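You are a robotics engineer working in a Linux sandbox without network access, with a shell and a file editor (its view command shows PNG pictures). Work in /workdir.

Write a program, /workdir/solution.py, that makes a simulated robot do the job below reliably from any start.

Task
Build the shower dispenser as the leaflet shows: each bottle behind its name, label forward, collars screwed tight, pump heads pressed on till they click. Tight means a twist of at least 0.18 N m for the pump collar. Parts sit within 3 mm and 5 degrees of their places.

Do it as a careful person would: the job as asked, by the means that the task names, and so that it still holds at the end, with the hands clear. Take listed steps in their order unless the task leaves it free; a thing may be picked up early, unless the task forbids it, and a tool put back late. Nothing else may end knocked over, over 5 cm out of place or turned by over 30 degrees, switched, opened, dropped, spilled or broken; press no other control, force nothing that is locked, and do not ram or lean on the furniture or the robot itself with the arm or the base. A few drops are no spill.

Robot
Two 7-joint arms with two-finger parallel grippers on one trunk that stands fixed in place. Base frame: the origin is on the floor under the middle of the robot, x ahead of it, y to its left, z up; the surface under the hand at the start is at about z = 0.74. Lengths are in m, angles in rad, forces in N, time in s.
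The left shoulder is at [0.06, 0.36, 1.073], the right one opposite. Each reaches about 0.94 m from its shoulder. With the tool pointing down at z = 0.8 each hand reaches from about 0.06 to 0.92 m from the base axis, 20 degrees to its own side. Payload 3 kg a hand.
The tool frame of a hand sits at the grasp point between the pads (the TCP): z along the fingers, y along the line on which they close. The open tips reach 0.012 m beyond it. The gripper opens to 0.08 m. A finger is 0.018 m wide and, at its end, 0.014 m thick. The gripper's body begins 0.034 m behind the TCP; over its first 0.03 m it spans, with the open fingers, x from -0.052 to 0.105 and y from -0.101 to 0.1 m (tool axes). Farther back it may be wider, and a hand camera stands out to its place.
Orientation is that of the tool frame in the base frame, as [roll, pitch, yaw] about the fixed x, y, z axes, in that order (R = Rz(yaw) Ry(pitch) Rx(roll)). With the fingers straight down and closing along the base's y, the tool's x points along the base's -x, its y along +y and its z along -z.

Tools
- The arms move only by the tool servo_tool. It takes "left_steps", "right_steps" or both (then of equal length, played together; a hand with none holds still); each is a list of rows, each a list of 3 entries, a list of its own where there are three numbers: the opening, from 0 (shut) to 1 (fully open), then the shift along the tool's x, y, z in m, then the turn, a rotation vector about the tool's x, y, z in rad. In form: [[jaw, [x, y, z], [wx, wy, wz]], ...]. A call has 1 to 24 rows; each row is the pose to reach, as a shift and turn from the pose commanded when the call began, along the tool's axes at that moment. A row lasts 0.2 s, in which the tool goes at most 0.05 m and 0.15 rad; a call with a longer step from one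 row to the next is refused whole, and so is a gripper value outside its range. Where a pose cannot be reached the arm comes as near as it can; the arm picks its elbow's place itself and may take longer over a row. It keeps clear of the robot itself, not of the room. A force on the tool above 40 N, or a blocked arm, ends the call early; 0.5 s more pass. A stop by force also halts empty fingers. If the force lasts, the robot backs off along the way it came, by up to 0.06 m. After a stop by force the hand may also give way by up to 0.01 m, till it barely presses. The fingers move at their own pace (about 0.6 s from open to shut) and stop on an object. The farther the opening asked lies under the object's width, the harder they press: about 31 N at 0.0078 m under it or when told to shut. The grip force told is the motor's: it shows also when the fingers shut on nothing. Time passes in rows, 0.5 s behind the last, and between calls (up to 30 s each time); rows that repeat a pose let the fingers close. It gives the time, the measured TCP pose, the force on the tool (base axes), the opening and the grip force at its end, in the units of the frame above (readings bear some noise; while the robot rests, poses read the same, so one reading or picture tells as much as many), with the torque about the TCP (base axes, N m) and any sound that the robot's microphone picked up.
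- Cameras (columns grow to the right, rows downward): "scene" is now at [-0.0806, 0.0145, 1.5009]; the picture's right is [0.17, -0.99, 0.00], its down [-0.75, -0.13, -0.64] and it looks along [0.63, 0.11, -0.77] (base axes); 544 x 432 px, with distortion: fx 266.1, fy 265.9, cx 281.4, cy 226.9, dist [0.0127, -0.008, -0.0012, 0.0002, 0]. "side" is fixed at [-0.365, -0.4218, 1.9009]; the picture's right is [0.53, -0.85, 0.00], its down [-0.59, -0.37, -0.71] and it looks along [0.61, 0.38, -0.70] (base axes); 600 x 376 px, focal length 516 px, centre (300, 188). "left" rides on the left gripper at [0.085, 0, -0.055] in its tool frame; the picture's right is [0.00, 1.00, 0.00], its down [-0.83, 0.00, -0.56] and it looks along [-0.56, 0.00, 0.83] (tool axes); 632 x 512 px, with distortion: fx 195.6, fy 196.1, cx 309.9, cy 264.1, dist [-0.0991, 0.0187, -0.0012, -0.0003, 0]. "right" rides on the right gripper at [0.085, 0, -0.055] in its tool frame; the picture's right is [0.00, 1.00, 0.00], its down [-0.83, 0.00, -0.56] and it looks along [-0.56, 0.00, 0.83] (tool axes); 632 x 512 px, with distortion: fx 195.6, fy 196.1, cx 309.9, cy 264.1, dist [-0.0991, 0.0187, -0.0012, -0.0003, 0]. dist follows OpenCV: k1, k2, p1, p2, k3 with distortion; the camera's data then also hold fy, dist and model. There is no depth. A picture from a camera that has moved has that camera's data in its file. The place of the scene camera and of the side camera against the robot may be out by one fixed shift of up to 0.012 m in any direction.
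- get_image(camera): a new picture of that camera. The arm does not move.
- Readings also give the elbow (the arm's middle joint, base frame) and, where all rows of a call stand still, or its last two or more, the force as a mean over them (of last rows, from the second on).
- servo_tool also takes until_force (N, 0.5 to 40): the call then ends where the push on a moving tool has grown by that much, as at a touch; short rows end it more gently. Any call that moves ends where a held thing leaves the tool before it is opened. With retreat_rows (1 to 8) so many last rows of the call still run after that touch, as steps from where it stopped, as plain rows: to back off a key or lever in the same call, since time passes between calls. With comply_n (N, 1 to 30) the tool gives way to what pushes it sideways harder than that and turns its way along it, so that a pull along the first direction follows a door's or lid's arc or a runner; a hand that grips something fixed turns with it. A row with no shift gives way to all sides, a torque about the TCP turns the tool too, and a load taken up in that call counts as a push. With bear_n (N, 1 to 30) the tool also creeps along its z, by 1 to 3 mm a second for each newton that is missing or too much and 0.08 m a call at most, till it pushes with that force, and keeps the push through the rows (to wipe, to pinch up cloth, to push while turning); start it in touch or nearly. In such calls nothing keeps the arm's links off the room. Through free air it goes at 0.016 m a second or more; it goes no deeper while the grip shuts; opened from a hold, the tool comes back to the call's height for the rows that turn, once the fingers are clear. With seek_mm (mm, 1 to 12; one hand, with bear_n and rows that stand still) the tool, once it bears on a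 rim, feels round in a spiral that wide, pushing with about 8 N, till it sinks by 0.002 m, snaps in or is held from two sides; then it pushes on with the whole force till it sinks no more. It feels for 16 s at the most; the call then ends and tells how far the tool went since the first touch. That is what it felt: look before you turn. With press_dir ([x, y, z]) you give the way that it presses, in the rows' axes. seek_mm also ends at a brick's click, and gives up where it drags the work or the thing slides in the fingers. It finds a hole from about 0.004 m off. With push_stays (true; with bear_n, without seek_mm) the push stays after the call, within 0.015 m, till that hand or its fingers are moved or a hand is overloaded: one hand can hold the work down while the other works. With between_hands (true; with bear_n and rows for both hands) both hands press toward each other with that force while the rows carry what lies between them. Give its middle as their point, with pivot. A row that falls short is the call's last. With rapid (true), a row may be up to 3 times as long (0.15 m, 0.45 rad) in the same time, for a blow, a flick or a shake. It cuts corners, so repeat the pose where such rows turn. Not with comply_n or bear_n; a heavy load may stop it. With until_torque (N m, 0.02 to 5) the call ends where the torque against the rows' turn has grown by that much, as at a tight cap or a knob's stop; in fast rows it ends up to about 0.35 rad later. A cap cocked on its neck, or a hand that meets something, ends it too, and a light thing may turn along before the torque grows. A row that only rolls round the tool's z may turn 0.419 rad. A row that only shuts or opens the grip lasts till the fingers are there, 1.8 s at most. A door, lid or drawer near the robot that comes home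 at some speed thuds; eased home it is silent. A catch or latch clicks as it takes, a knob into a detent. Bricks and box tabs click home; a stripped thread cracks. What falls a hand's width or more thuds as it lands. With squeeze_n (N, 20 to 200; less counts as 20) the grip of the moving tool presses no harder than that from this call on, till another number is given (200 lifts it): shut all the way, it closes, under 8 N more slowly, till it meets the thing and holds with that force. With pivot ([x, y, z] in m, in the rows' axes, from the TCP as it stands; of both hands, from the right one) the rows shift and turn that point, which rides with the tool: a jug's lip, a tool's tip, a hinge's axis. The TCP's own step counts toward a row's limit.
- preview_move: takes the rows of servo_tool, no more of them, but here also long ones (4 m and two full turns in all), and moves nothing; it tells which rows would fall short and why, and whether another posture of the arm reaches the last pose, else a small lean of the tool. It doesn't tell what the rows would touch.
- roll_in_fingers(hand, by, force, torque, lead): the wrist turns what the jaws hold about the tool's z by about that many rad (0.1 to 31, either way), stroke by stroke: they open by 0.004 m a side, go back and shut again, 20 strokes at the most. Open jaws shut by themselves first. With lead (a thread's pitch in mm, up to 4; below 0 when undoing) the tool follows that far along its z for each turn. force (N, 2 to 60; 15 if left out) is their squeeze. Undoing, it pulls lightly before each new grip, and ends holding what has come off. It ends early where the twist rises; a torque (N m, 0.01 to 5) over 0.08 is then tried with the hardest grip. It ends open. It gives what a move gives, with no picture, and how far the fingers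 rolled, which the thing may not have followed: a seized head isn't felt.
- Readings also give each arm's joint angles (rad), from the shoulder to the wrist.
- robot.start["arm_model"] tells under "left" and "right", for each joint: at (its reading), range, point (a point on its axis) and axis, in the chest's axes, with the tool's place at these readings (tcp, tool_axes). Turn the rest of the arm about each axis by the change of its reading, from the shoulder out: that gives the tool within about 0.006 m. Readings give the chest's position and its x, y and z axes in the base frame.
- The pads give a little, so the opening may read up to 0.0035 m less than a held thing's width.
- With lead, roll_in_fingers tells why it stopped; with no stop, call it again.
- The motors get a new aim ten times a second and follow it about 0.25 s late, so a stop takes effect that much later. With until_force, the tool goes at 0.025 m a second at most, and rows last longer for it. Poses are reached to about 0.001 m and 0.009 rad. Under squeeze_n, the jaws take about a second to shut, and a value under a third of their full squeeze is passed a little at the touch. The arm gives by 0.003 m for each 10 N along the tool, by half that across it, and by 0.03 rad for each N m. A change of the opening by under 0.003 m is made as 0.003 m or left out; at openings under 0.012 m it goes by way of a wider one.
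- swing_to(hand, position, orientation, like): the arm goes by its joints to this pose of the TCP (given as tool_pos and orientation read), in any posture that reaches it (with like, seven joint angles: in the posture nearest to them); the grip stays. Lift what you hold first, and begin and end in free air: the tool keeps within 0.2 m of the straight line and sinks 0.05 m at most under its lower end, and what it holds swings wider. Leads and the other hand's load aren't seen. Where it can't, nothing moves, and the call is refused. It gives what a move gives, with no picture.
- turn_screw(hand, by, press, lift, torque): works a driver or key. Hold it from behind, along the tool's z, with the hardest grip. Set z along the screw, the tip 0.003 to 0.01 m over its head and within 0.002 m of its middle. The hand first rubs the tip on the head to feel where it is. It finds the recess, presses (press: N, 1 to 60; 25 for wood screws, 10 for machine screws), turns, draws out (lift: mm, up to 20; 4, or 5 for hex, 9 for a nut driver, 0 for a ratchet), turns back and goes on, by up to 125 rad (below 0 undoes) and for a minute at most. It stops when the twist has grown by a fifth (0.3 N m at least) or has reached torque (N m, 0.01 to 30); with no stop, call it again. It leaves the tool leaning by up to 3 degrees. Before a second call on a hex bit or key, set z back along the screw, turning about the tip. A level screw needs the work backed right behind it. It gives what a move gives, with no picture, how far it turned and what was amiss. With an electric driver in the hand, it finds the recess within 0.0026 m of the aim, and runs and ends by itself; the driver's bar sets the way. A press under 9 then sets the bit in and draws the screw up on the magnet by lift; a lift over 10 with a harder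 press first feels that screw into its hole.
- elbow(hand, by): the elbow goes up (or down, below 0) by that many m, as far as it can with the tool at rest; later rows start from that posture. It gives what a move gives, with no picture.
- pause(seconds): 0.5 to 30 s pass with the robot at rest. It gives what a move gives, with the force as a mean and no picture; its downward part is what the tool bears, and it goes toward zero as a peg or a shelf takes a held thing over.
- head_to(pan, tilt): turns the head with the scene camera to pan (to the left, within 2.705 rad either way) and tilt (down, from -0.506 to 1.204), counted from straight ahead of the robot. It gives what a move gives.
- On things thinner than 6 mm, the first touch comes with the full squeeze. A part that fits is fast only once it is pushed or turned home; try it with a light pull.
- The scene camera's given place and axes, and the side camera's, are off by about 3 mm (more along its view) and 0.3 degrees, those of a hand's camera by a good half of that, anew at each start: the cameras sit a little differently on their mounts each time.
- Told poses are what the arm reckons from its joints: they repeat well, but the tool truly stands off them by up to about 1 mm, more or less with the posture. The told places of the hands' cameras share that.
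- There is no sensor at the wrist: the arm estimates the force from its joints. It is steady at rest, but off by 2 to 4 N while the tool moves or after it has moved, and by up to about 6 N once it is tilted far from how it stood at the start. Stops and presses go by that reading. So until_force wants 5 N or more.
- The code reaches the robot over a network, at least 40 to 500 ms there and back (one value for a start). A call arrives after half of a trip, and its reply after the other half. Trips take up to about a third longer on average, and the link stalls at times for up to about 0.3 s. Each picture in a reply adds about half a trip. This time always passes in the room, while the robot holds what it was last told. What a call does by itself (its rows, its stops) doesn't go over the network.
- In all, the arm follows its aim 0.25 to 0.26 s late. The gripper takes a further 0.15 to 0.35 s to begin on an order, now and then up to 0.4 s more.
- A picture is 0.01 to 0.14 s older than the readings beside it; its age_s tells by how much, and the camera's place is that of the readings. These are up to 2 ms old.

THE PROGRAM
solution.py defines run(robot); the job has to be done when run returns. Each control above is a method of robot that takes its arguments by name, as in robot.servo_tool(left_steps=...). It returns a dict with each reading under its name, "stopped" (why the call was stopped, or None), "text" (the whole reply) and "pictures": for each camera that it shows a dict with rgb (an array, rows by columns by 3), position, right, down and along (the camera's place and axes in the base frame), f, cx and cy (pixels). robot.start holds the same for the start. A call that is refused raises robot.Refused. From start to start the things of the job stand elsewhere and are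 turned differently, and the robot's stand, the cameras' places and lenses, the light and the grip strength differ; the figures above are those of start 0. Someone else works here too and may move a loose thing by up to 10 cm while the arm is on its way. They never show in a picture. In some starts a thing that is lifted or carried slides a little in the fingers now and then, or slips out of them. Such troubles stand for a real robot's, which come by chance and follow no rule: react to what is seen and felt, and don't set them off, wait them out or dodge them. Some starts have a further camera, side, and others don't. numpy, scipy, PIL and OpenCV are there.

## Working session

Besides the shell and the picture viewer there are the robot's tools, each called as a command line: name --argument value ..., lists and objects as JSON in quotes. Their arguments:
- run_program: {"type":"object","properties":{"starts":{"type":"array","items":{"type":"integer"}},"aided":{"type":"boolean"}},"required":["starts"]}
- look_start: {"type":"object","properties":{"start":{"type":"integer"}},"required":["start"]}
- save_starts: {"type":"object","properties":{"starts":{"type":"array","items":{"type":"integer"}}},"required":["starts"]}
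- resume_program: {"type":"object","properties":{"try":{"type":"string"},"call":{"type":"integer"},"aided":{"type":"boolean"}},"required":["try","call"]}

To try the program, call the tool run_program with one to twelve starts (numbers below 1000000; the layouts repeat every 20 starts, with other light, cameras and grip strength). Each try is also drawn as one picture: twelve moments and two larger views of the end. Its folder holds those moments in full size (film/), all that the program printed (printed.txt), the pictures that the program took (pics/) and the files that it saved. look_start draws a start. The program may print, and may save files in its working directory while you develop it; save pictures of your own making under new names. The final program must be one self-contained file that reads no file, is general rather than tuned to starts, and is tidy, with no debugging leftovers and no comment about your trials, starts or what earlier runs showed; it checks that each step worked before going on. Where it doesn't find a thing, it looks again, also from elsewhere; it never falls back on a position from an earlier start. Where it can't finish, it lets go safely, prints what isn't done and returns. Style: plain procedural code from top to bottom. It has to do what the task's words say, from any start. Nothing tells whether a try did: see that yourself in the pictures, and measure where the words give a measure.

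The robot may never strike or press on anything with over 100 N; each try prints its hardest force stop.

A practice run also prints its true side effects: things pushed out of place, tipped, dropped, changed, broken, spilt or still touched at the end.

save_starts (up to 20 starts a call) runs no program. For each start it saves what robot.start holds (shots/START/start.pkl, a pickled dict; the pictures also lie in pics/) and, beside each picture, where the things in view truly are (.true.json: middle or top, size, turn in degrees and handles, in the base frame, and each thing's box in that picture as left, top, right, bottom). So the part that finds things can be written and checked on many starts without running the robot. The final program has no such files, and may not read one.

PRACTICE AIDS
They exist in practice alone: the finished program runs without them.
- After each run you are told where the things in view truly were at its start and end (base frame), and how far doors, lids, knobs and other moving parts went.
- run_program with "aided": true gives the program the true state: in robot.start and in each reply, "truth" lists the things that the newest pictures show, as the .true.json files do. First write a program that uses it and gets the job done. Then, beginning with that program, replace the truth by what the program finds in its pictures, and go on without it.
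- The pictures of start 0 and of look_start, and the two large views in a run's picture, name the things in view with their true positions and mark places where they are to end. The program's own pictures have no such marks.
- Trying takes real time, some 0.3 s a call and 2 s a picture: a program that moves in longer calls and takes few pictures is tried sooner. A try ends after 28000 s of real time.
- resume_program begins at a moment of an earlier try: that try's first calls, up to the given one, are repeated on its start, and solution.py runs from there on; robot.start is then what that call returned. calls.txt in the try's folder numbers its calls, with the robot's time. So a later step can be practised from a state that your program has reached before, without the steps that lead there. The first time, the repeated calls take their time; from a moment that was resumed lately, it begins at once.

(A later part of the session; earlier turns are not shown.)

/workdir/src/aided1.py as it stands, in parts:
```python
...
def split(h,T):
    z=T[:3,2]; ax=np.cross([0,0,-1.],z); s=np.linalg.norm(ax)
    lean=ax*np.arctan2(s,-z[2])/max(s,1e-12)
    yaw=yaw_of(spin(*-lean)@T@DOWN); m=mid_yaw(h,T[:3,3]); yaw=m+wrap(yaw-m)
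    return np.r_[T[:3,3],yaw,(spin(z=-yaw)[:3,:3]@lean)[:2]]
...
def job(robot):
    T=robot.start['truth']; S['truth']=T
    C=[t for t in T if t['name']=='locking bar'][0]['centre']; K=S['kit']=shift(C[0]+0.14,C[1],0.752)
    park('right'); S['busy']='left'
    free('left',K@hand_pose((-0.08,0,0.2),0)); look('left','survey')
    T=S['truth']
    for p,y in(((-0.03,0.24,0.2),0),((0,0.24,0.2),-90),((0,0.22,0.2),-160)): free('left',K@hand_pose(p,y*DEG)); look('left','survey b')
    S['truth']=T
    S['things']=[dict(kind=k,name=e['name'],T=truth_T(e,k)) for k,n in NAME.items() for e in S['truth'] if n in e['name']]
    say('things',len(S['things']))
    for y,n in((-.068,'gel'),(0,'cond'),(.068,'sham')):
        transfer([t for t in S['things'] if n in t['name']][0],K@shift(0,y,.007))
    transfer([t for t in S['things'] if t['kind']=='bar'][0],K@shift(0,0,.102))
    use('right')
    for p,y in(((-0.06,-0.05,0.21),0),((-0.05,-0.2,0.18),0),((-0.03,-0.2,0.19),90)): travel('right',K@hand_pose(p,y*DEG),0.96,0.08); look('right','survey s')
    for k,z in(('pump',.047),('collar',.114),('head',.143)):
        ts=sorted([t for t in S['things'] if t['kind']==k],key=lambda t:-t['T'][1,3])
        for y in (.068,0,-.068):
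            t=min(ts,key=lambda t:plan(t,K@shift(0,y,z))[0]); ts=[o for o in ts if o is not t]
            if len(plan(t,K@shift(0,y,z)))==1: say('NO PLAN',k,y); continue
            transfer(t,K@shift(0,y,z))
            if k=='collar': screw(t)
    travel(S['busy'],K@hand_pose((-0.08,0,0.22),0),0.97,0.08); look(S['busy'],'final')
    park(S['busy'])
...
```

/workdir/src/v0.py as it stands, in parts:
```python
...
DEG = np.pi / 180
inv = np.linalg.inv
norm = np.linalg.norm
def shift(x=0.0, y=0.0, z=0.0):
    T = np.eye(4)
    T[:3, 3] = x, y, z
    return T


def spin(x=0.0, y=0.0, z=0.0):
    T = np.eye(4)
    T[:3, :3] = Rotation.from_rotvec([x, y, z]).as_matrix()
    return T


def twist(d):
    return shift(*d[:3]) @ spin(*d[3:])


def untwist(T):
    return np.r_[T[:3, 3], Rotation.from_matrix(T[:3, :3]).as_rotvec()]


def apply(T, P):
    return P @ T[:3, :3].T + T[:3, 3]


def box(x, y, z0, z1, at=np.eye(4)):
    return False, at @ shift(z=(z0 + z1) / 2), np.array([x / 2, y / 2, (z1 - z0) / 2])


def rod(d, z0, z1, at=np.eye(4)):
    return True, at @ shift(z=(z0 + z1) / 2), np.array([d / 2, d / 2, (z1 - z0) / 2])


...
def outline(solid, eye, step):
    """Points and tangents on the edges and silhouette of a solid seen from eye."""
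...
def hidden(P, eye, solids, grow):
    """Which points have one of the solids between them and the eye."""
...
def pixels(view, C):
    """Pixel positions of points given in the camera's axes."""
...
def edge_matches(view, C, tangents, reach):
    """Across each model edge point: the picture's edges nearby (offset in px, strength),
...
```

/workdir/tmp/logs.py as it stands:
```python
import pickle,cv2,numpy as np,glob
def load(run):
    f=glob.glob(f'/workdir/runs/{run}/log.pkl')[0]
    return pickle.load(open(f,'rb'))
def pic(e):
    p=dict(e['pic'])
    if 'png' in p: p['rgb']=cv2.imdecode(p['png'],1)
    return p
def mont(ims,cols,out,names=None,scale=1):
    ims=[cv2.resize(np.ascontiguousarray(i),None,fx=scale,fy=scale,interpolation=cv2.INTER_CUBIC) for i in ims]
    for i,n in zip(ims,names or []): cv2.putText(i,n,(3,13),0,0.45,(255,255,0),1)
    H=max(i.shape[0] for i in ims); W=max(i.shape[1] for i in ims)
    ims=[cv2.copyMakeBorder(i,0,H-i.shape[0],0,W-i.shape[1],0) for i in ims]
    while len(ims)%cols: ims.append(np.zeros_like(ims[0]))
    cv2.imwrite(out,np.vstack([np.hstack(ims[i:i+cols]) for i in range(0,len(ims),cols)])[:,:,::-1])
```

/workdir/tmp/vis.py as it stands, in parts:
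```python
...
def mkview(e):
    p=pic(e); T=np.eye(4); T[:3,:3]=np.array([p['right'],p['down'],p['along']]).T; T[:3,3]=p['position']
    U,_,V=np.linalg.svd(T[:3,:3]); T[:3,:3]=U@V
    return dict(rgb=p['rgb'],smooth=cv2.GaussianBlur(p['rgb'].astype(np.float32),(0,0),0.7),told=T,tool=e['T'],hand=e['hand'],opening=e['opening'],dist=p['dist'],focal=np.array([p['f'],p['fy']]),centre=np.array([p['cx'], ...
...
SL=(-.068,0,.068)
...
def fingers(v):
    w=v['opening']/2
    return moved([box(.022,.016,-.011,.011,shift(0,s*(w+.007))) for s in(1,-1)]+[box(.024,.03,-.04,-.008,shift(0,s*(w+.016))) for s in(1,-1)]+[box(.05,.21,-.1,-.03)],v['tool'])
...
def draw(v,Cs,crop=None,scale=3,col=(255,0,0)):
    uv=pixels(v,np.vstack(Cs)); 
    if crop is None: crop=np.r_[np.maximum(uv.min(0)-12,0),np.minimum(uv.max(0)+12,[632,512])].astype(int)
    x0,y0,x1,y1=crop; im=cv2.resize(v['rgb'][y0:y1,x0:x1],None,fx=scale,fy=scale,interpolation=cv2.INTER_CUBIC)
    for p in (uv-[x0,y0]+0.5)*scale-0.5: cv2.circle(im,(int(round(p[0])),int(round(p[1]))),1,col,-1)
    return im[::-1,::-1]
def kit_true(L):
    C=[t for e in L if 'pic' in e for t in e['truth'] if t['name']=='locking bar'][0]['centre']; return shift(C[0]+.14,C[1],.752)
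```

View /workdir/tmp/a.png

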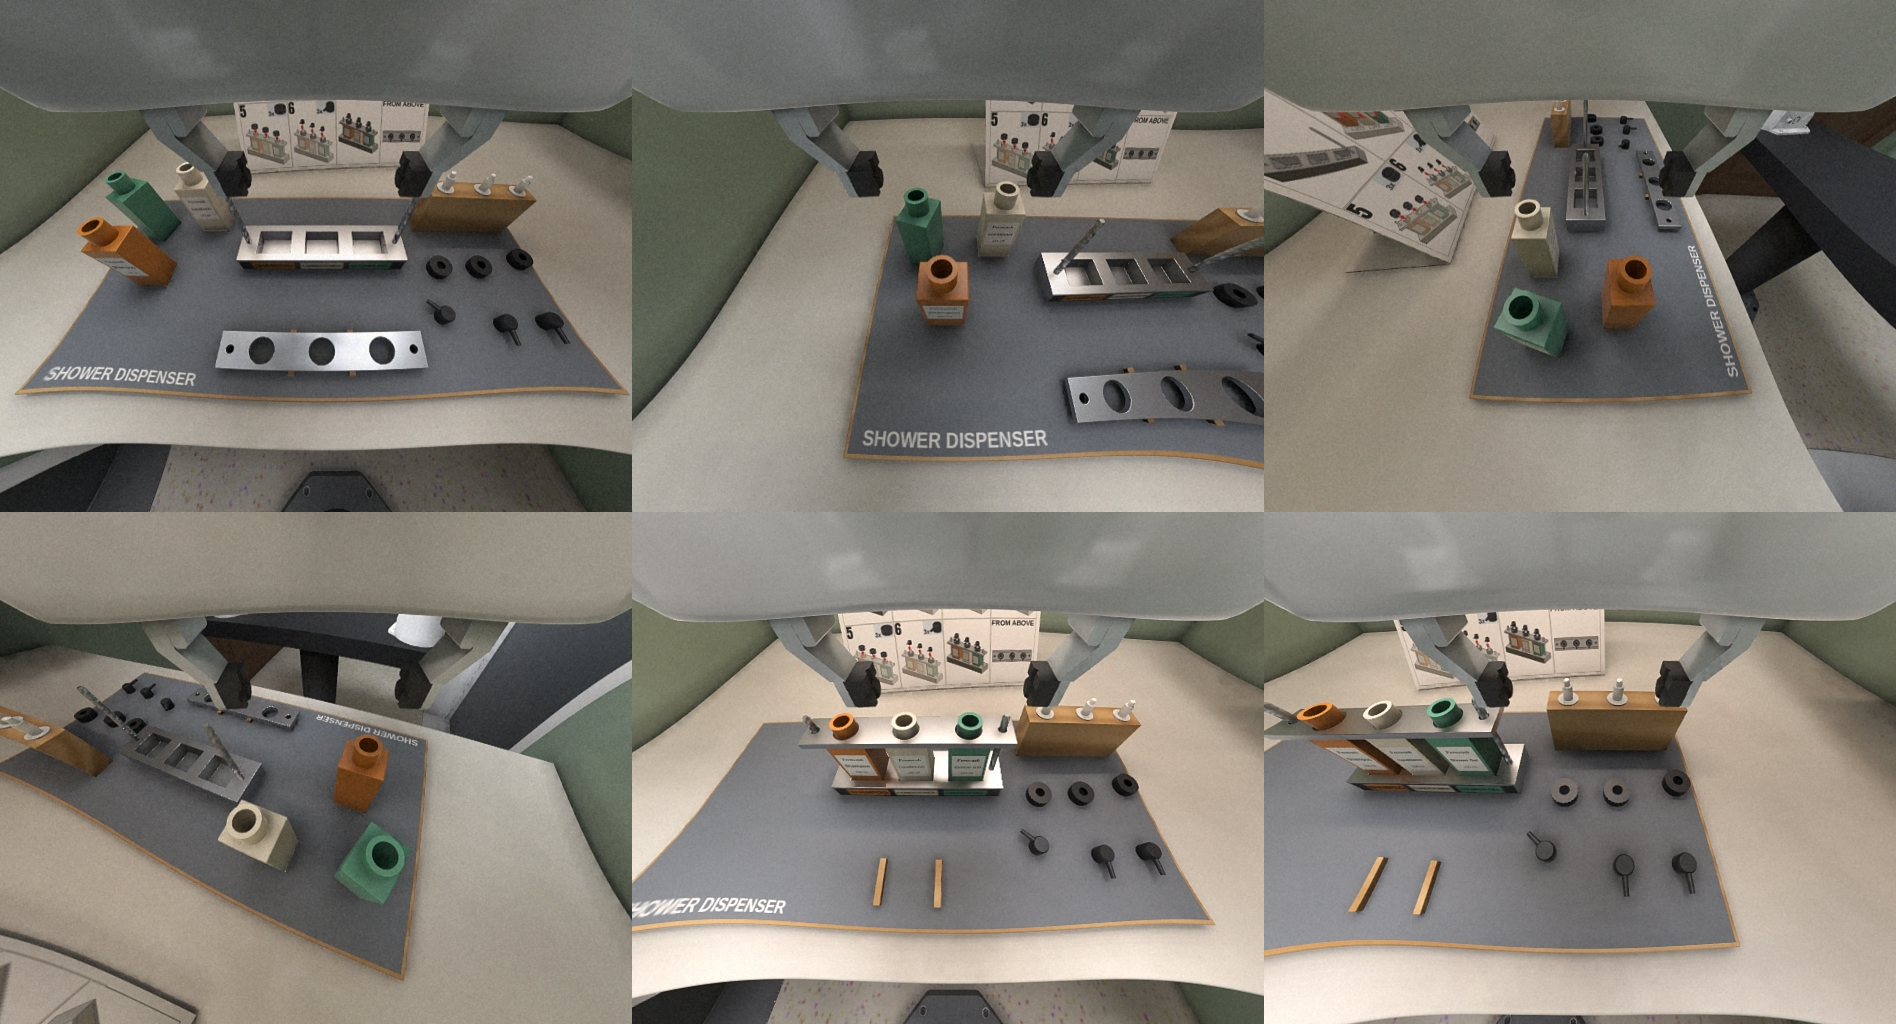

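View /workdir/start0/pics/000_scene.png

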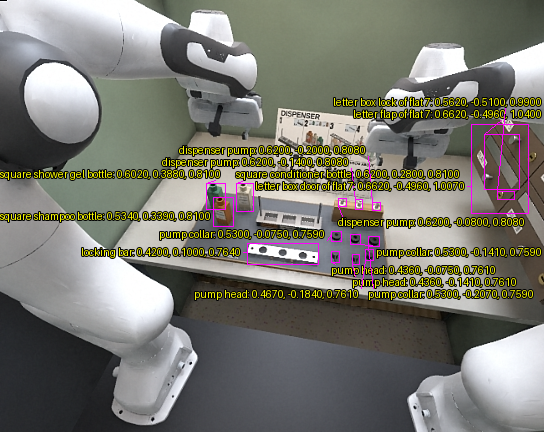

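```bash
cd /workdir/tmp; cat > t5.py <<'E'
from vis import *
ims=[]
for s in (28,31,33,35):
    L=load(f'013_start{s}')
    P=[e for e in L if 'pic' in e]
    for e in (P[0],P[33]):
        ims.append(pic(e)['rgb'][300:420,110:490][::-1,::-1])
        v=mkview(e); print(s,e['hand'],e['opening'],untwist(inv(M0)@inv(v['tool'])@v['told'])*1000)
mont(ims,2,'a.png',scale=2.5)
L=load('013_start33')
for h in('left','right'):
    D=np.array([untwist(inv(M0)@inv(e['T'])@mkview(e)['told'])*1000 for e in L if 'pic' in e and e['hand']==h]); print(D.mean(0),D.std(0))
E
python t5.py
```

```text
28 left 0.08 [-0.82 -0.15  1.11 -1.49  0.43 -1.59]
28 right 0.08 [-0.16 -0.23  0.33 -1.44  0.25  0.01]
31 left 0.0799 [-0.58  0.02  0.86  1.36  0.28  2.46]
31 right 0.0796 [-0.4  -0.31  0.27  0.59 -2.1   1.8 ]
33 left 0.08 [-0.53 -0.21  1.19  2.75  0.54 -0.44]
33 right 0.0798 [-0.56 -0.01  0.03  2.45  2.11  0.23]
35 left 0.0802 [-0.63 -0.18  0.97  0.    0.3  -1.67]
35 right 0.0798 [-0.28 -0.03  0.52 -0.38 -0.45 -0.69]
[-0.62 -0.08  1.06  2.04  0.43 -0.76] [0.16 0.12 0.17 1.46 1.4  0.97]
[-0.46 -0.17  0.42  0.73  1.82  0.08] [0.18 0.16 0.15 1.26 1.01 0.94]
```

View /workdir/tmp/a.png

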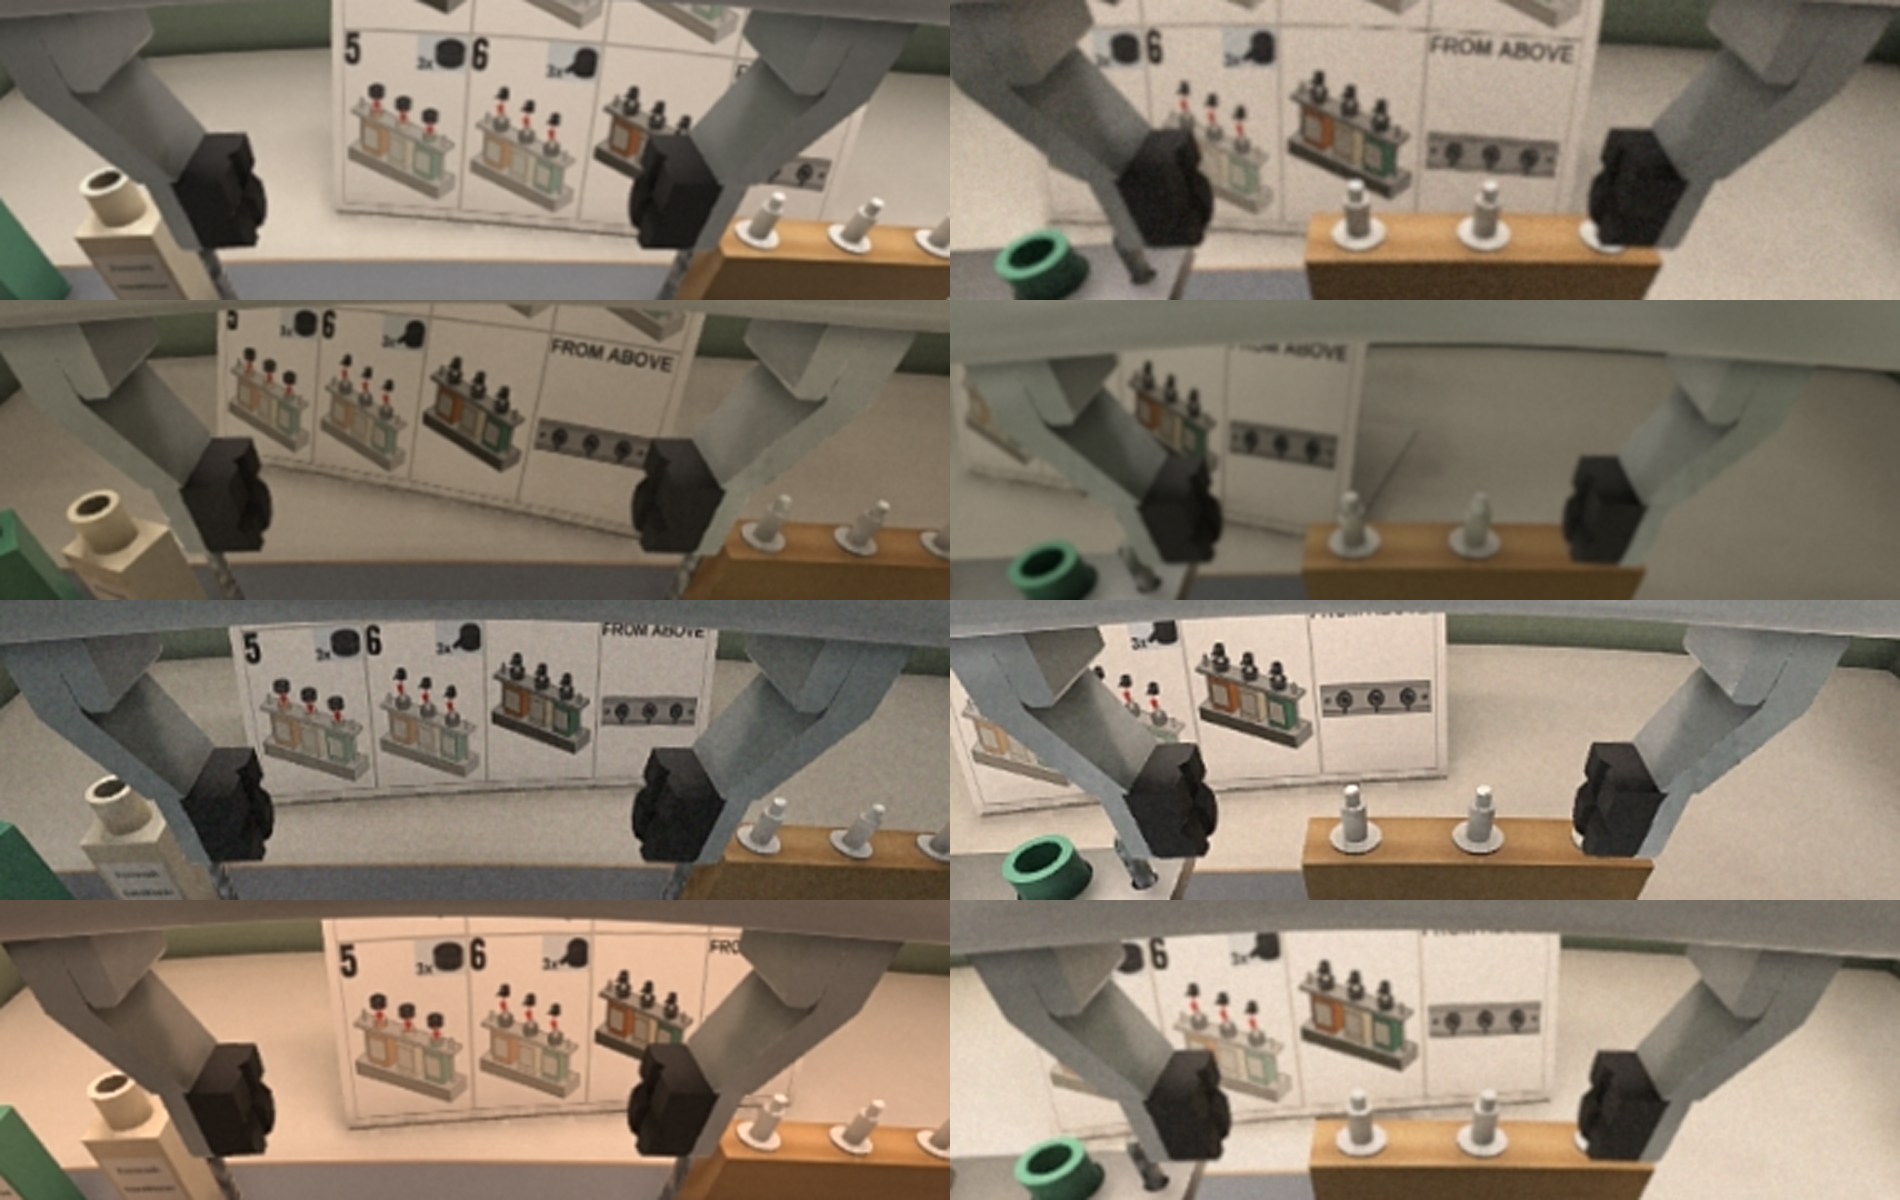

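```bash
cd /workdir/tmp; cat > ba.py <<'E'
from vis import *
import pickle,time
G=dict(bx0=-.19,bx1=.13,by=.35,ins=.004,cw=.062,cl=.236,ch=.028,pw=.0395,pl=.0475,pd=.008,py=.105,pt=.131,rw=.036,rl=.17,rh=.08,rx=.06,ry=-.24,
 barw=.04,barl=.236,hole=.0293,small=.0095,barz=.102,
 px=.009,pz0=-.009,pz1=.009,py1=.009,pyt=.0005,slant=0.)
def kit(g,bar):
    cx=(g['bx0']+g['bx1'])/2; w=g['bx1']-g['bx0']
    sol=[box(g['cw'],g['cl'],0,g['ch']),box(g['rw'],g['rl'],0,g['rh'],shift(g['rx'],g['ry'])),box(w,2*g['by'],-.012,0,shift(cx))]+[rod(g['pd'],g['ch'],g['pt'],shift(0,y)) for y in(-g['py'],g['py'])]
    marks=[box(w-2*g['ins'],2*g['by']-2*g['ins'],0,0,shift(cx))]
    if bar!=2: marks+=[box(g['pw'],g['pl'],g['ch'],g['ch'],shift(0,y)) for y in SL]
    if bar:
        B=shift(-.14,0,.008) if bar==1 else shift(0,0,g['barz'])
        sol+=[box(g['barw'],g['barl'],0,.008,B)]
        if bar==1: marks+=[rod(g['hole'],.008,.008,B@shift(0,y)) for y in SL]+[rod(g['small'],.008,.008,B@shift(0,y)) for y in(-g['py'],g['py'])]
    return sol,marks
def padpts(g,w):
    x,z0,z1,y1=g['px'],g['pz0'],g['pz1'],g['py1']; out=[]
    for a,b,n in(((-x,.002,z0),(-x,.007,z0),5),((x,.002,z1),(x,.007,z1),5),((-x*.8,y1,z0),(x*.8,y1,z0),8),((x,y1,z0*.8),(x,y1+g['slant'],z1*.8),8)):
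        a,b=np.array(a),np.array(b); out.append(np.c_[np.linspace(a,b,n),np.tile((b-a)/norm(b-a),(n,1))])
    E=np.vstack(out); E[:,1]+=w/2
    return np.vstack([E,E*[1,-1,1,1,-1,1]])
def allpts(g,bar,eye,counts=None):
    sol,marks=kit(g,bar); sol0,marks0=kit(G0,bar); out=[]
    for s,s0 in zip(sol+marks,sol0+marks0):
        step=0.012 if s0[2][1]>.3 else 0.005
        E=outline((s0[0],np.eye(4),s0[2]),apply(inv(s0[1]),eye),step)
        P=E[:,:3]*np.where(s0[2]>0,s[2]/np.maximum(s0[2],1e-9),1)
        out.append(np.c_[apply(s[1],P),E[:,3:]@s[1][:3,:3].T])
    return np.vstack(out),sol
G0=dict(G)
def others(v):
    out=[]
    for t in v['truth']:
        if any(k in t['name'] for k in('bottle','pump')):
            T=shift(*t['centre'])@spin(z=t['yaw']*DEG); s=t['size']; out.append(box(s[0],s[1],-s[2]/2,s[2]/2,T))
    return out
views=[]
for s in (28,29,31,32,33,34,35,37,40):
    L=load(f'013_start{s}'); K=kit_true(L); bar=1
    for e in L:
        if 'pic' not in e: continue
        if e['tag']=='bar around': bar=0
        if e['tag']=='survey s': bar=2
        if bar and (e['tag'].startswith('survey') or e['tag'] in('bottle hover','bottle left','bar hover','final','collar hover','pump hover')):
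            v=mkview(e); v['smooth']=v['smooth'].astype(np.float16); v.pop('rgb'); v.update(K=K,bar=bar,key=(s,e['hand']),err=np.zeros(6)); views.append(v)
print(len(views))
keys=sorted({v['key'] for v in views}); names=list(G); ng=len(names)
told={k:M0@twist(np.mean([untwist(inv(M0)@inv(v['tool'])@v['told']) for v in views if v['key']==k],0)) for k in keys}
mnt={k:np.zeros(6) for k in keys}
N=ng+6*len(keys)+6*len(views)
prior=np.r_[np.full(ng,.002),np.tile([.002,.002,.003,.004,.004,.004],len(keys)),np.tile([.0005]*3+[.002]*3,len(views))]
for it,(reach,sp) in enumerate(((8,3),(6,2),(4,1.5),(3,1),(3,.7),(2,.6),(2,.5),(2,.5))):
    H=np.diag(1/prior**2); x=np.r_[[G[n]-G0[n] for n in names],np.ravel([mnt[k] for k in keys]),np.ravel([v['err'] for v in views])]
    b=-x/prior**2; res=[]; pres=[]
    for i,v in enumerate(views):
        sm=v['smooth']; v['smooth']=sm.astype(np.float32)
        M=told[v['key']]@twist(mnt[v['key']]); tool=v['tool']@twist(v['err']); cam=tool@M; A=inv(cam)@v['K']; eye=inv(A)[:3,3]
        E,sol=allpts(G,v['bar'],eye); Pw=apply(v['K'],E[:,:3])
        C=apply(A,E[:,:3]); uv=pixels(v,C)
        m=~hidden(E[:,:3],eye,sol,-.0002)&~hidden(Pw,cam[:3,3],others(v)+fingers(v),.0005)&(uv>6).all(1)&(uv<[625,505]).all(1)&(C[:,2]>.02)
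        Ep=padpts(G,v['opening']); 
        if v['opening']<.045: Ep=Ep[:0]
        Cp=apply(inv(M),Ep[:,:3]); n=m.sum()
        C=np.vstack([C[m],Cp]); tg=np.vstack([E[m,3:]@A[:3,:3].T,Ep[:,3:]@M[:3,:3]])
        g,off,st=edge_matches(v,C,tg,reach); v['smooth']=sm
        Jg=np.zeros((len(C),ng))
        for j,nm in enumerate(names):
            G2=dict(G); G2[nm]+=1e-5
            if j<22: Jg[:n,j]=((allpts(G2,v['bar'],eye)[0][m,:3]-E[m,:3])@A[:3,:3].T*g[:n]).sum(1)/1e-5
            elif len(Ep): Jg[n:,j]=((padpts(G2,v['opening'])[:,:3]-Ep[:,:3])@M[:3,:3]*g[n:]).sum(1)/1e-5
        Jm=-np.c_[g,np.cross(C,g)]; gt=g@M[:3,:3].T; Jv=-np.c_[gt,np.cross(apply(M,C),gt)]; Jv[n:]=0
        J=np.c_[Jg,Jm,Jv]; w=st*np.exp(-.5*(off/sp)**2); tot=w.sum(1); r=(w*off).sum(1)/(tot+1e-9); W=tot/(tot+.15)
        k=keys.index(v['key']); idx=np.r_[np.arange(ng),ng+6*k+np.arange(6),ng+6*len(keys)+6*i+np.arange(6)]
        H[np.ix_(idx,idx)]+=(J*W[:,None]).T@J; b[idx]+=(J*W[:,None]).T@r
        res.append(w.max(1)[:n].mean()); 
        if len(Ep): pres.append(w.max(1)[n:].mean())
    d=np.linalg.solve(H,b)*(1.3 if it<7 else 1)
    for j,nm in enumerate(names): G[nm]+=d[j]
    for k,key in enumerate(keys): mnt[key]+=d[ng+6*k:ng+6*k+6]
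    for i,v in enumerate(views): v['err']+=d[ng+6*len(keys)+6*i:][:6]
    print(it,'support %.3f pads %.3f'%(np.mean(res),np.mean(pres)),flush=True)
print({n:round(G[n]*1000,2) for n in names})
for k in keys: print(k,mnt[k]*1000,'err mean',np.mean([v['err'] for v in views if v['key']==k],0)*1000)
print('view err sd',np.std([v['err'] for v in views],0)*1000)
pickle.dump(dict(G=G,mount={k:told[k]@twist(mnt[k]) for k in keys}),open('ba.pkl','wb'))
E
time OPENBLAS_NUM_THREADS=1 python ba.py
```

```text
188
0 support 0.735 pads 0.488
1 support 0.740 pads 0.452
2 support 0.720 pads 0.446
3 support 0.660 pads 0.429
4 support 0.598 pads 0.416
5 support 0.583 pads 0.431
6 support 0.565 pads 0.439
7 support 0.588 pads 0.472
{'bx0': np.float64(-189.55), 'bx1': np.float64(127.88), 'by': np.float64(349.17), 'ins': np.float64(0.07), 'cw': np.float64(61.97), 'cl': np.float64(235.88), 'ch': np.float64(29.5), 'pw': np.float64(39.62), 'pl': np.float64(47.73), 'pd': np.float64(7.68), 'py': np.float64(105.14), 'pt': np.float64(131.02), 'rw': np.float64(36.02), 'rl': np.float64(169.44), 'rh': np.float64(79.78), 'rx': np.float64(60.4), 'ry': np.float64(-240.15), 'barw': np.float64(39.68), 'barl': np.float64(235.51), 'hole': np.float64(28.77), 'small': np.float64(9.0), 'barz': np.float64(102.05), 'px': np.float64(9.74), 'pz0': np.float64(-7.2), 'pz1': np.float64(8.9), 'py1': np.float64(8.95), 'pyt': np.float64(0.5), 'slant': np.float64(-0.14)}
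(28, 'left') [ 0.73  0.35 -2.05  1.84 -5.43 -2.05] err mean [ 0.12  0.04  1.28  0.32  0.13 -0.08]
(28, 'right') [ 0.42  1.41  1.74  6.61  3.09 -0.31] err mean [ 0.15 -0.02  0.73 -0.23  0.26  0.07]
(29, 'left') [ 2.71 -1.37 -0.34 -0.33 -3.29 -0.93] err mean [ 0.11  0.21 -0.01 -0.07 -0.05  0.11]
(29, 'right') [ 0.14  1.27  0.99  2.98  2.21 -3.62] err mean [-0.    0.12 -0.12 -0.08  0.07 -0.1 ]
(31, 'left') [ 1.2  -0.77 -0.98 -1.32 -0.19 -4.61] err mean [ 0.21  0.43 -0.45  0.4  -0.03 -0.46]
(31, 'right') [-1.31 -0.56 -6.08 -5.62  1.52 -3.51] err mean [ 0.06 -0.41 -0.23 -0.08 -0.14  0.03]
(32, 'left') [ 1.46  1.07  0.16 -0.3  -0.46  0.04] err mean [-0.    0.33  0.89  0.13  0.07 -0.18]
(32, 'right') [ 0.02  1.68 -1.57 -4.62  2.88 -2.2 ] err mean [-0.09  0.16 -0.54  0.12 -0.1  -0.29]
(33, 'left') [ 1.46  1.   -1.3  -2.67 -1.34 -0.29] err mean [-0.11  0.01 -0.58  0.15 -0.08 -0.07]
(33, 'right') [-0.58 -0.1  -0.83 -1.46 -0.05  0.97] err mean [ 0.21 -0.26 -0.23 -0.22 -0.05  0.22]
(34, 'left') [ 1.97  0.46 -0.03 -1.22 -0.94 -4.64] err mean [-0.6   0.74  0.18 -0.2  -0.04 -0.18]
(34, 'right') [ 1.84  1.59 -0.82 -1.59 -0.43 -2.36] err mean [-0.14 -0.19 -0.69  0.16 -0.04 -0.06]
(35, 'left') [ 0.98 -0.7  -2.97 -0.5  -0.41 -2.27] err mean [-0.06  0.29 -0.22  0.25 -0.05 -0.25]
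(35, 'right') [ 1.68  0.02 -3.77 -0.64  0.09 -0.14] err mean [-0.27 -0.01 -0.44 -0.05 -0.03 -0.01]
(37, 'left') [ 0.54  0.49 -2.37  0.54 -3.07 -1.43] err mean [-0.23 -0.   -0.3   0.17 -0.01 -0.02]
(37, 'right') [ 0.43 -0.42 -1.32  0.76  1.48  1.28] err mean [-0.26 -0.11 -0.51 -0.09 -0.    0.08]
(40, 'left') [-0.24 -0.29 -1.71  1.93  4.37 -1.14] err mean [ 0.16  0.23  1.35  0.12  0.13 -0.23]
(40, 'right') [ 0.12  0.2   0.45 -1.4   0.11 -1.46] err mean [ 0.26 -0.15 -0.12  0.11 -0.05 -0.08]
view err sd [0.48 0.5  0.83 1.53 1.52 1.81]
real	1m35.390s
user	1m32.258s
sys	0m0.409s
```

```bash
cd /workdir/tmp; cat > t5.py <<'E'
from vis import *
import pickle
src=open('ba.py').read().split('views=[]')[0]; exec(src)
B=pickle.load(open('ba.pkl','rb')); G=B['G']
ims=[]
L=load('013_start33'); K=kit_true(L)
P=[e for e in L if 'pic' in e]
for e,crops in ((P[33],[(150,320,230,400),(390,320,470,400),(20,60,100,140)]),(P[4],None)):
    v=mkview(e); M=B['mount'][33,e['hand']]; cam=v['tool']@M
    Cp=apply(inv(M),padpts(G,v['opening'])[:,:3])
    A=inv(cam)@K; E,sol=allpts(G,0,inv(A)[:3,3]); E=E[~hidden(E[:,:3],inv(A)[:3,3],sol,-.0002)]
    C=apply(A,E[:,:3]); C=C[C[:,2]>.02]
    if crops:
        for c in crops: ims.append(draw(v,[Cp,C],c,7))
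    else: big=draw(v,[Cp,C],(0,0,632,420),3)
v=mkview(P[2]); cam=v['tool']@B['mount'][33,'left']; A=inv(cam)@K; E,sol=allpts(G,0,inv(A)[:3,3]); E=E[~hidden(E[:,:3],inv(A)[:3,3],sol,-.0002)]; C=apply(A,E[:,:3]); C=C[C[:,2]>.02]
for c in[(130,95,210,175),(360,95,440,175),(270,280,350,360)]: ims.append(draw(v,[C],c,7))
mont(ims,3,'a.png'); mont([big],1,'b.png')
E
python t5.py
```

```text
(no output)
```

View /workdir/tmp/a.png

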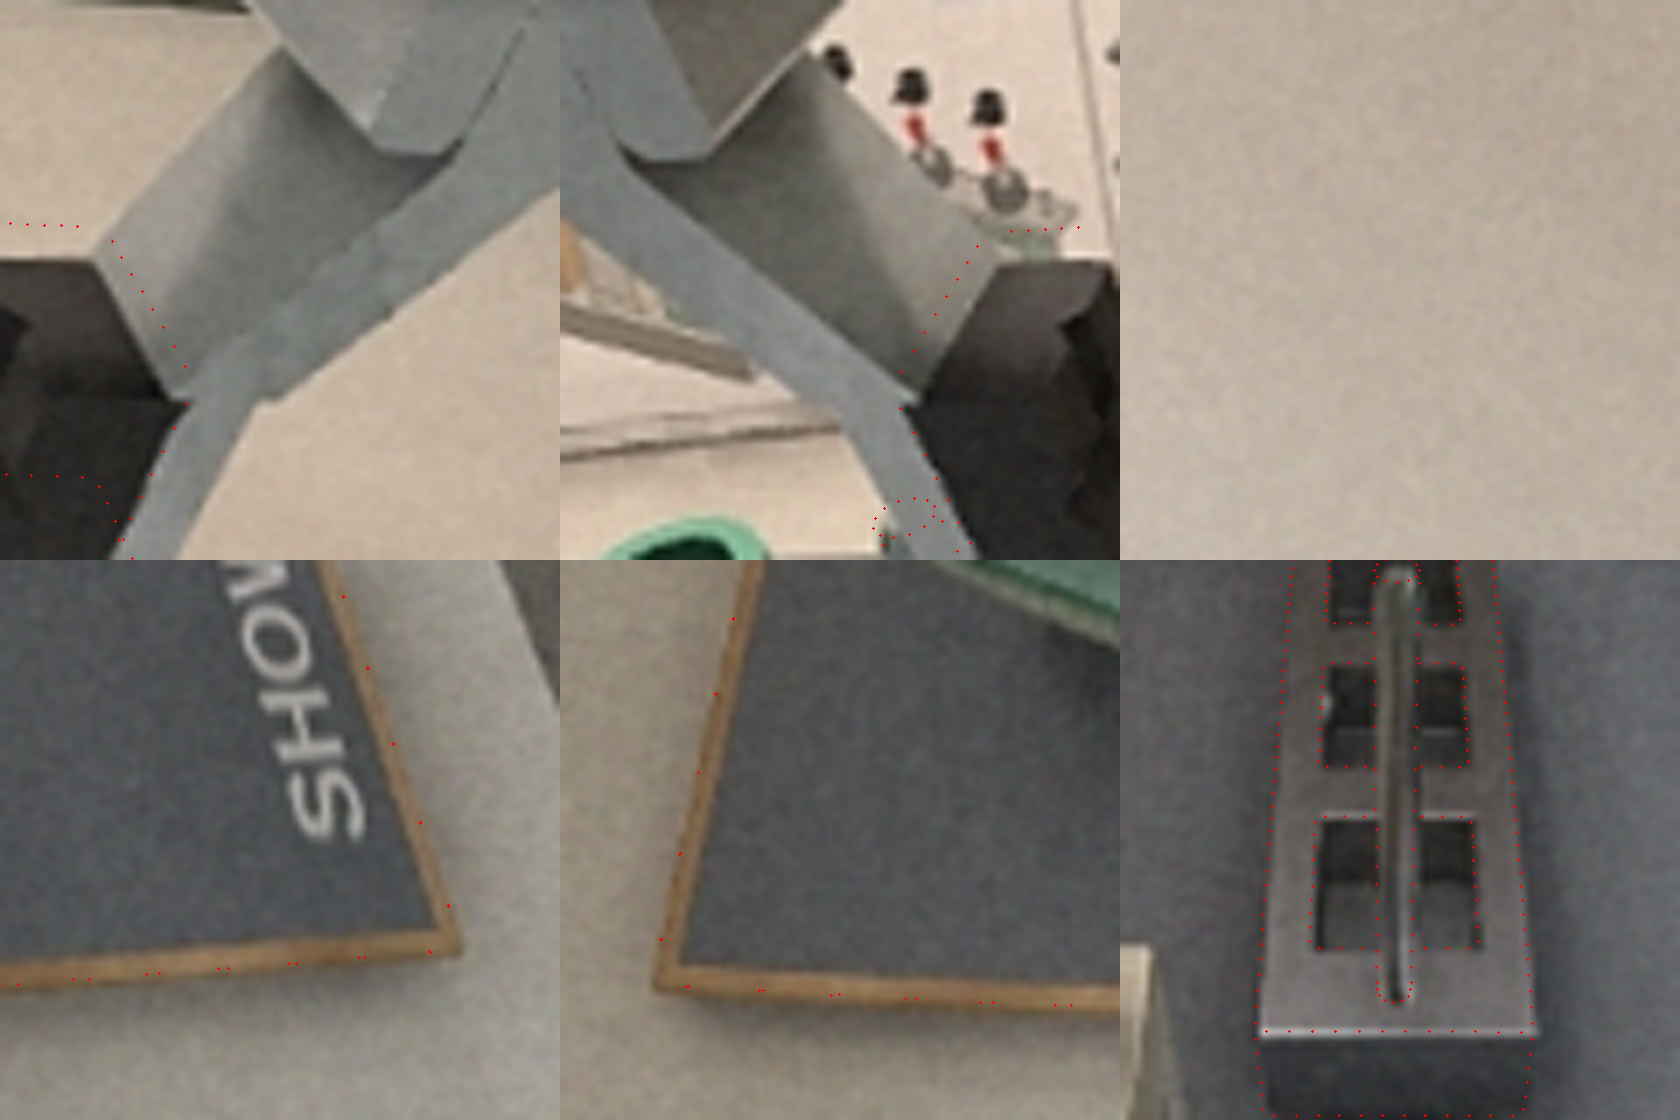

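View /workdir/tmp/b.png

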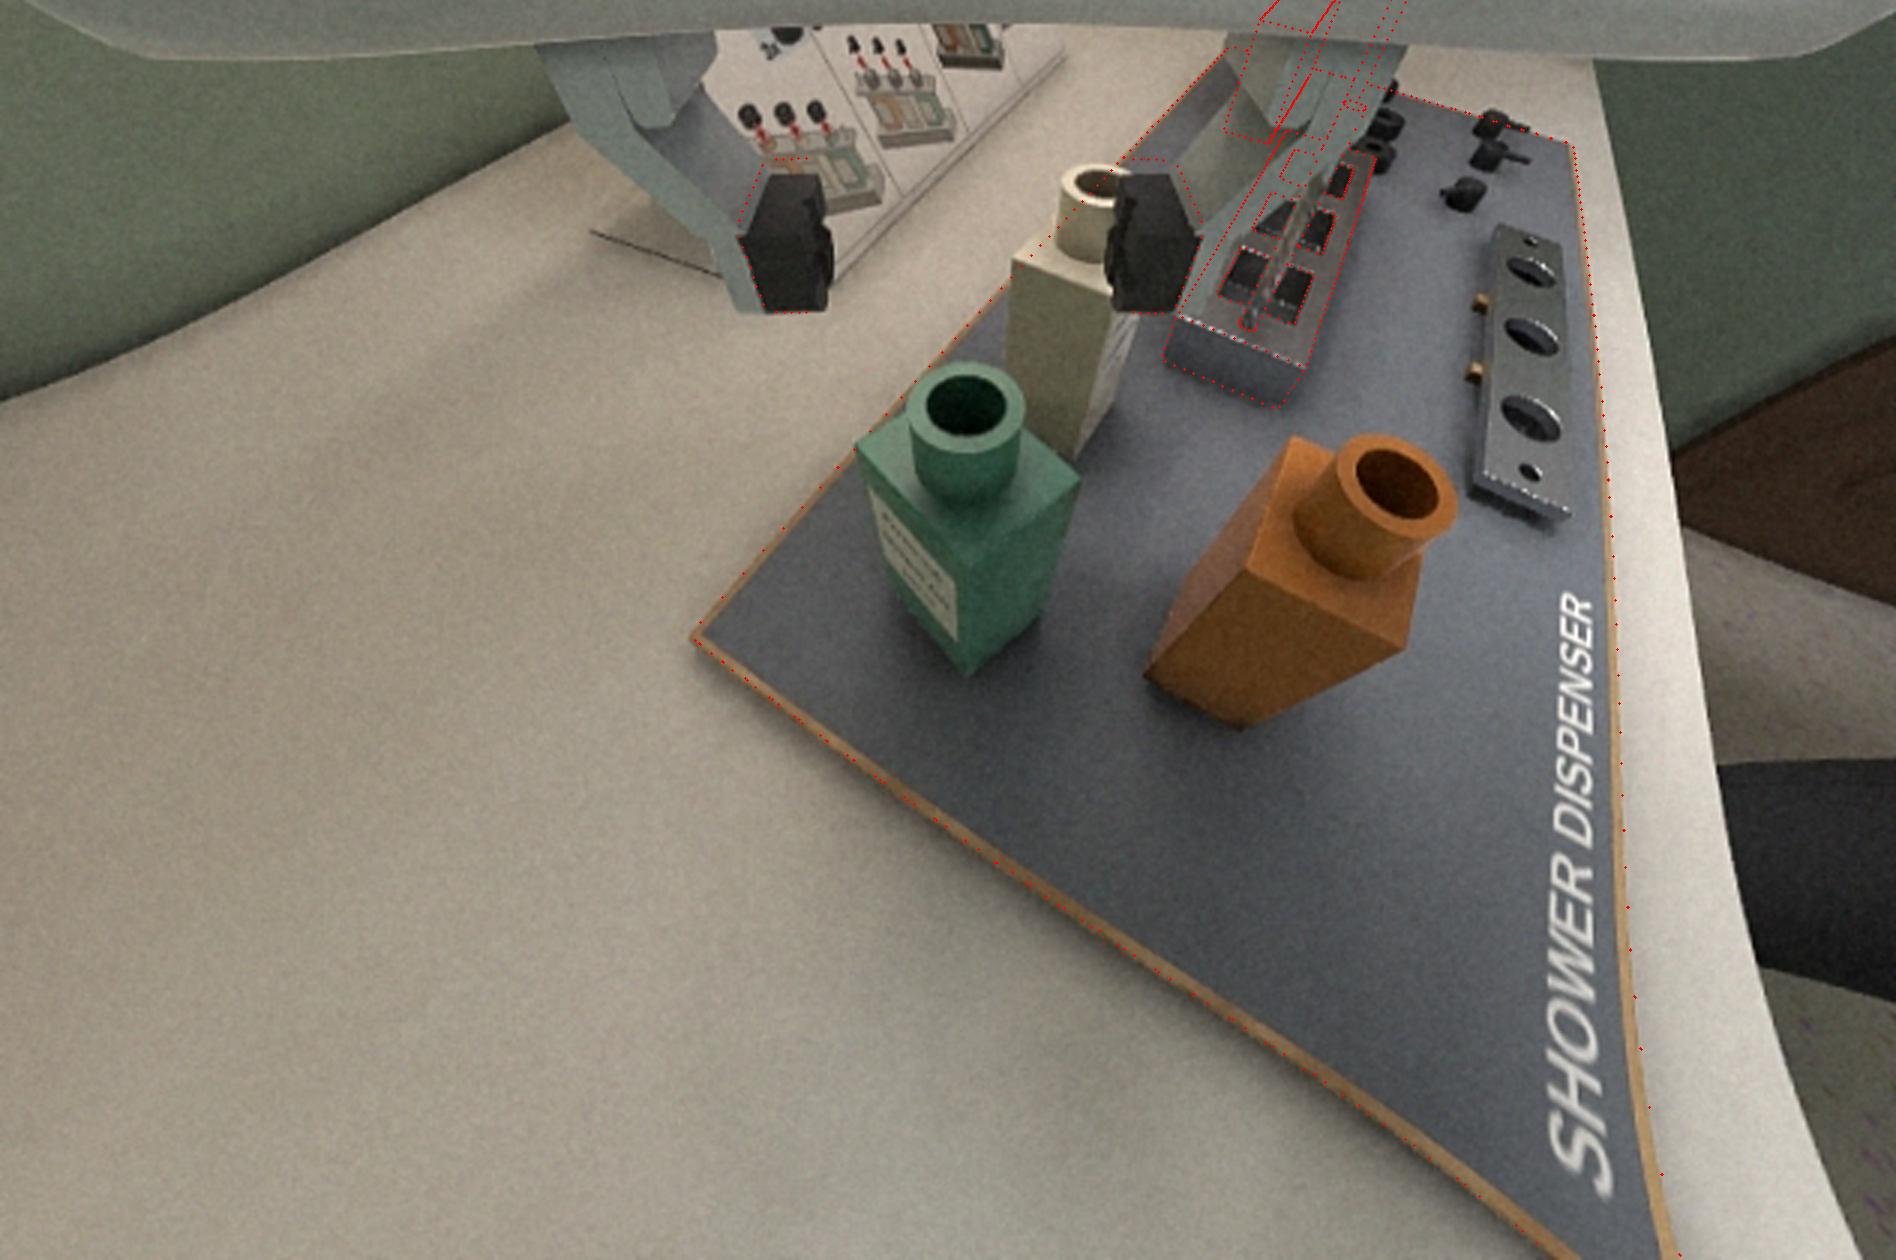

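```bash
cd /workdir/tmp; python - <<'E'
s=open('ba.py').read()
s=s.replace("px=.009,pz0=-.009,pz1=.009,py1=.009,pyt=.0005,slant=0.)","za=-.0045,zb=.009,yc=.0078,yd=.008,ye=.009,yf=.009,zc=-.0045,xe=.0095)")
s=s.replace("""    x,z0,z1,y1=g['px'],g['pz0'],g['pz1'],g['py1']; out=[]
    for a,b,n in(((-x,.002,z0),(-x,.007,z0),5),((x,.002,z1),(x,.007,z1),5),((-x*.8,y1,z0),(x*.8,y1,z0),8),((x,y1,z0*.8),(x,y1+g['slant'],z1*.8),8)):""",
"""    x=.009; out=[]
    for a,b,n in(((-x,.002,g['za']),(-x,.0065,g['za']),6),((x,.002,g['zb']),(x,.007,g['zb']),6),((-.007,g['yc'],g['zc']),(.006,g['yd'],g['zc']),8),((g['xe'],g['ye'],-.004),(g['xe'],g['yf'],.007),8)):""")
s=s.replace("ch=.028","ch=.0295").replace("((8,3),(6,2),(4,1.5),(3,1),(3,.7),(2,.6),(2,.5),(2,.5))","((5,1.5),(4,1.2),(3,1),(3,.8),(3,.7),(2,.6),(2,.5),(2,.5),(2,.5),(2,.5))").replace("it<7","it<9")
s=s.replace("mnt={k:np.zeros(6) for k in keys}","B=pickle.load(open('ba.pkl','rb')); mnt={k:untwist(inv(told[k])@B['mount'][k]) for k in keys}")
s=s.replace("    H=np.diag(1/prior**2)","    prior[:4]=1e-6 if it<4 else .002\n    H=np.diag(1/prior**2)").replace("round(G[n]*1000,2)","round(float(G[n])*1000,2)")
open('ba.py','w').write(s)
E
time OPENBLAS_NUM_THREADS=1 python ba.py; sed -i 's/(150,320,230,400),(390,320,470,400),(20,60,100,140)/(180,300,260,380),(360,300,440,380),(270,280,350,360)/' t5.py; python t5.py
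```

```text
188
0 support 0.702 pads 0.641
1 support 0.717 pads 0.760
2 support 0.695 pads 0.804
3 support 0.657 pads 0.789
4 support 0.633 pads 0.779
5 support 0.617 pads 0.766
6 support 0.582 pads 0.748
7 support 0.586 pads 0.749
8 support 0.587 pads 0.749
9 support 0.587 pads 0.748
{'bx0': -189.5, 'bx1': 129.4, 'by': 349.43, 'ins': 3.21, 'cw': 61.93, 'cl': 235.74, 'ch': 29.6, 'pw': 39.57, 'pl': 47.64, 'pd': 7.72, 'py': 105.02, 'pt': 130.02, 'rw': 35.86, 'rl': 169.51, 'rh': 79.75, 'rx': 60.01, 'ry': -240.13, 'barw': 39.7, 'barl': 235.36, 'hole': 28.81, 'small': 9.13, 'barz': 101.96, 'za': -5.41, 'zb': 9.19, 'yc': 7.96, 'yd': 8.0, 'ye': 9.43, 'yf': 9.32, 'zc': -6.04, 'xe': 8.87}
(28, 'left') [ 0.74 -0.03 -1.45  1.72 -4.95 -0.82] err mean [0.02 0.08 0.62 0.03 0.03 0.08]
(28, 'right') [0.71 0.82 2.58 4.6  2.04 1.82] err mean [-0.02  0.28  0.73 -0.13  0.11 -0.02]
(29, 'left') [ 2.74 -1.13 -0.71  0.3  -3.   -0.08] err mean [ 0.06  0.18  0.01 -0.32 -0.03  0.31]
(29, 'right') [ 0.27  0.89  1.76  2.26  1.68 -2.17] err mean [-0.17  0.24 -0.17  0.17  0.05 -0.26]
(31, 'left') [ 1.24 -0.44 -1.22  0.25  0.13 -2.68] err mean [ 0.13  0.44 -0.6  -0.03 -0.   -0.12]
(31, 'right') [-1.23 -0.14 -6.69 -3.69  0.67 -3.24] err mean [ 0.2  -0.36  0.12  0.15 -0.02 -0.07]
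(32, 'left') [ 1.51  0.81  0.67 -0.84 -0.25  1.35] err mean [-0.19  0.23  0.74 -0.13 -0.01  0.  ]
(32, 'right') [ 0.35  1.86 -1.82 -5.31  0.55 -0.48] err mean [-0.04  0.52 -0.05 -0.13 -0.05 -0.1 ]
(33, 'left') [ 1.47  1.27 -1.69 -2.07 -0.96  1.06] err mean [-0.18 -0.03 -0.64 -0.24 -0.05  0.24]
(33, 'right') [-0.48  0.22 -1.07 -0.15 -0.71  1.31] err mean [ 0.23 -0.19  0.01 -0.53 -0.    0.43]
(34, 'left') [ 2.88  1.08  1.4  -0.96 -0.62 -2.58] err mean [ 0.01  0.21 -0.33  0.06  0.01 -0.08]
(34, 'right') [ 2.37  1.94 -0.56 -0.88 -2.16 -0.51] err mean [-0.01  0.29 -0.35  0.18 -0.02 -0.15]
(35, 'left') [ 0.98 -0.5  -3.33 -0.12  0.18 -0.58] err mean [-0.12  0.18 -0.24 -0.06 -0.09  0.02]
(35, 'right') [ 1.86  0.2  -4.38  0.04 -1.08 -0.33] err mean [ 0.05  0.13 -0.17  0.32  0.02 -0.19]
(37, 'left') [ 0.58  0.8  -2.84  1.42 -2.81 -0.03] err mean [-0.32 -0.06 -0.35 -0.11  0.08  0.22]
(37, 'right') [ 0.53 -0.2  -1.68  1.2   0.29  0.97] err mean [-0.03  0.01 -0.11 -0.07  0.05  0.08]
(40, 'left') [-0.2  -0.79 -0.91  2.01  4.59  0.45] err mean [ 0.    0.25  0.45 -0.04  0.04 -0.19]
(40, 'right') [ 0.28  0.42  0.15 -0.88 -0.92 -0.57] err mean [ 0.29 -0.01  0.2   0.12 -0.05 -0.04]
view err sd [0.35 0.34 0.46 1.12 1.01 1.04]
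real	2m7.068s
user	2m3.528s
sys	0m0.734s
```

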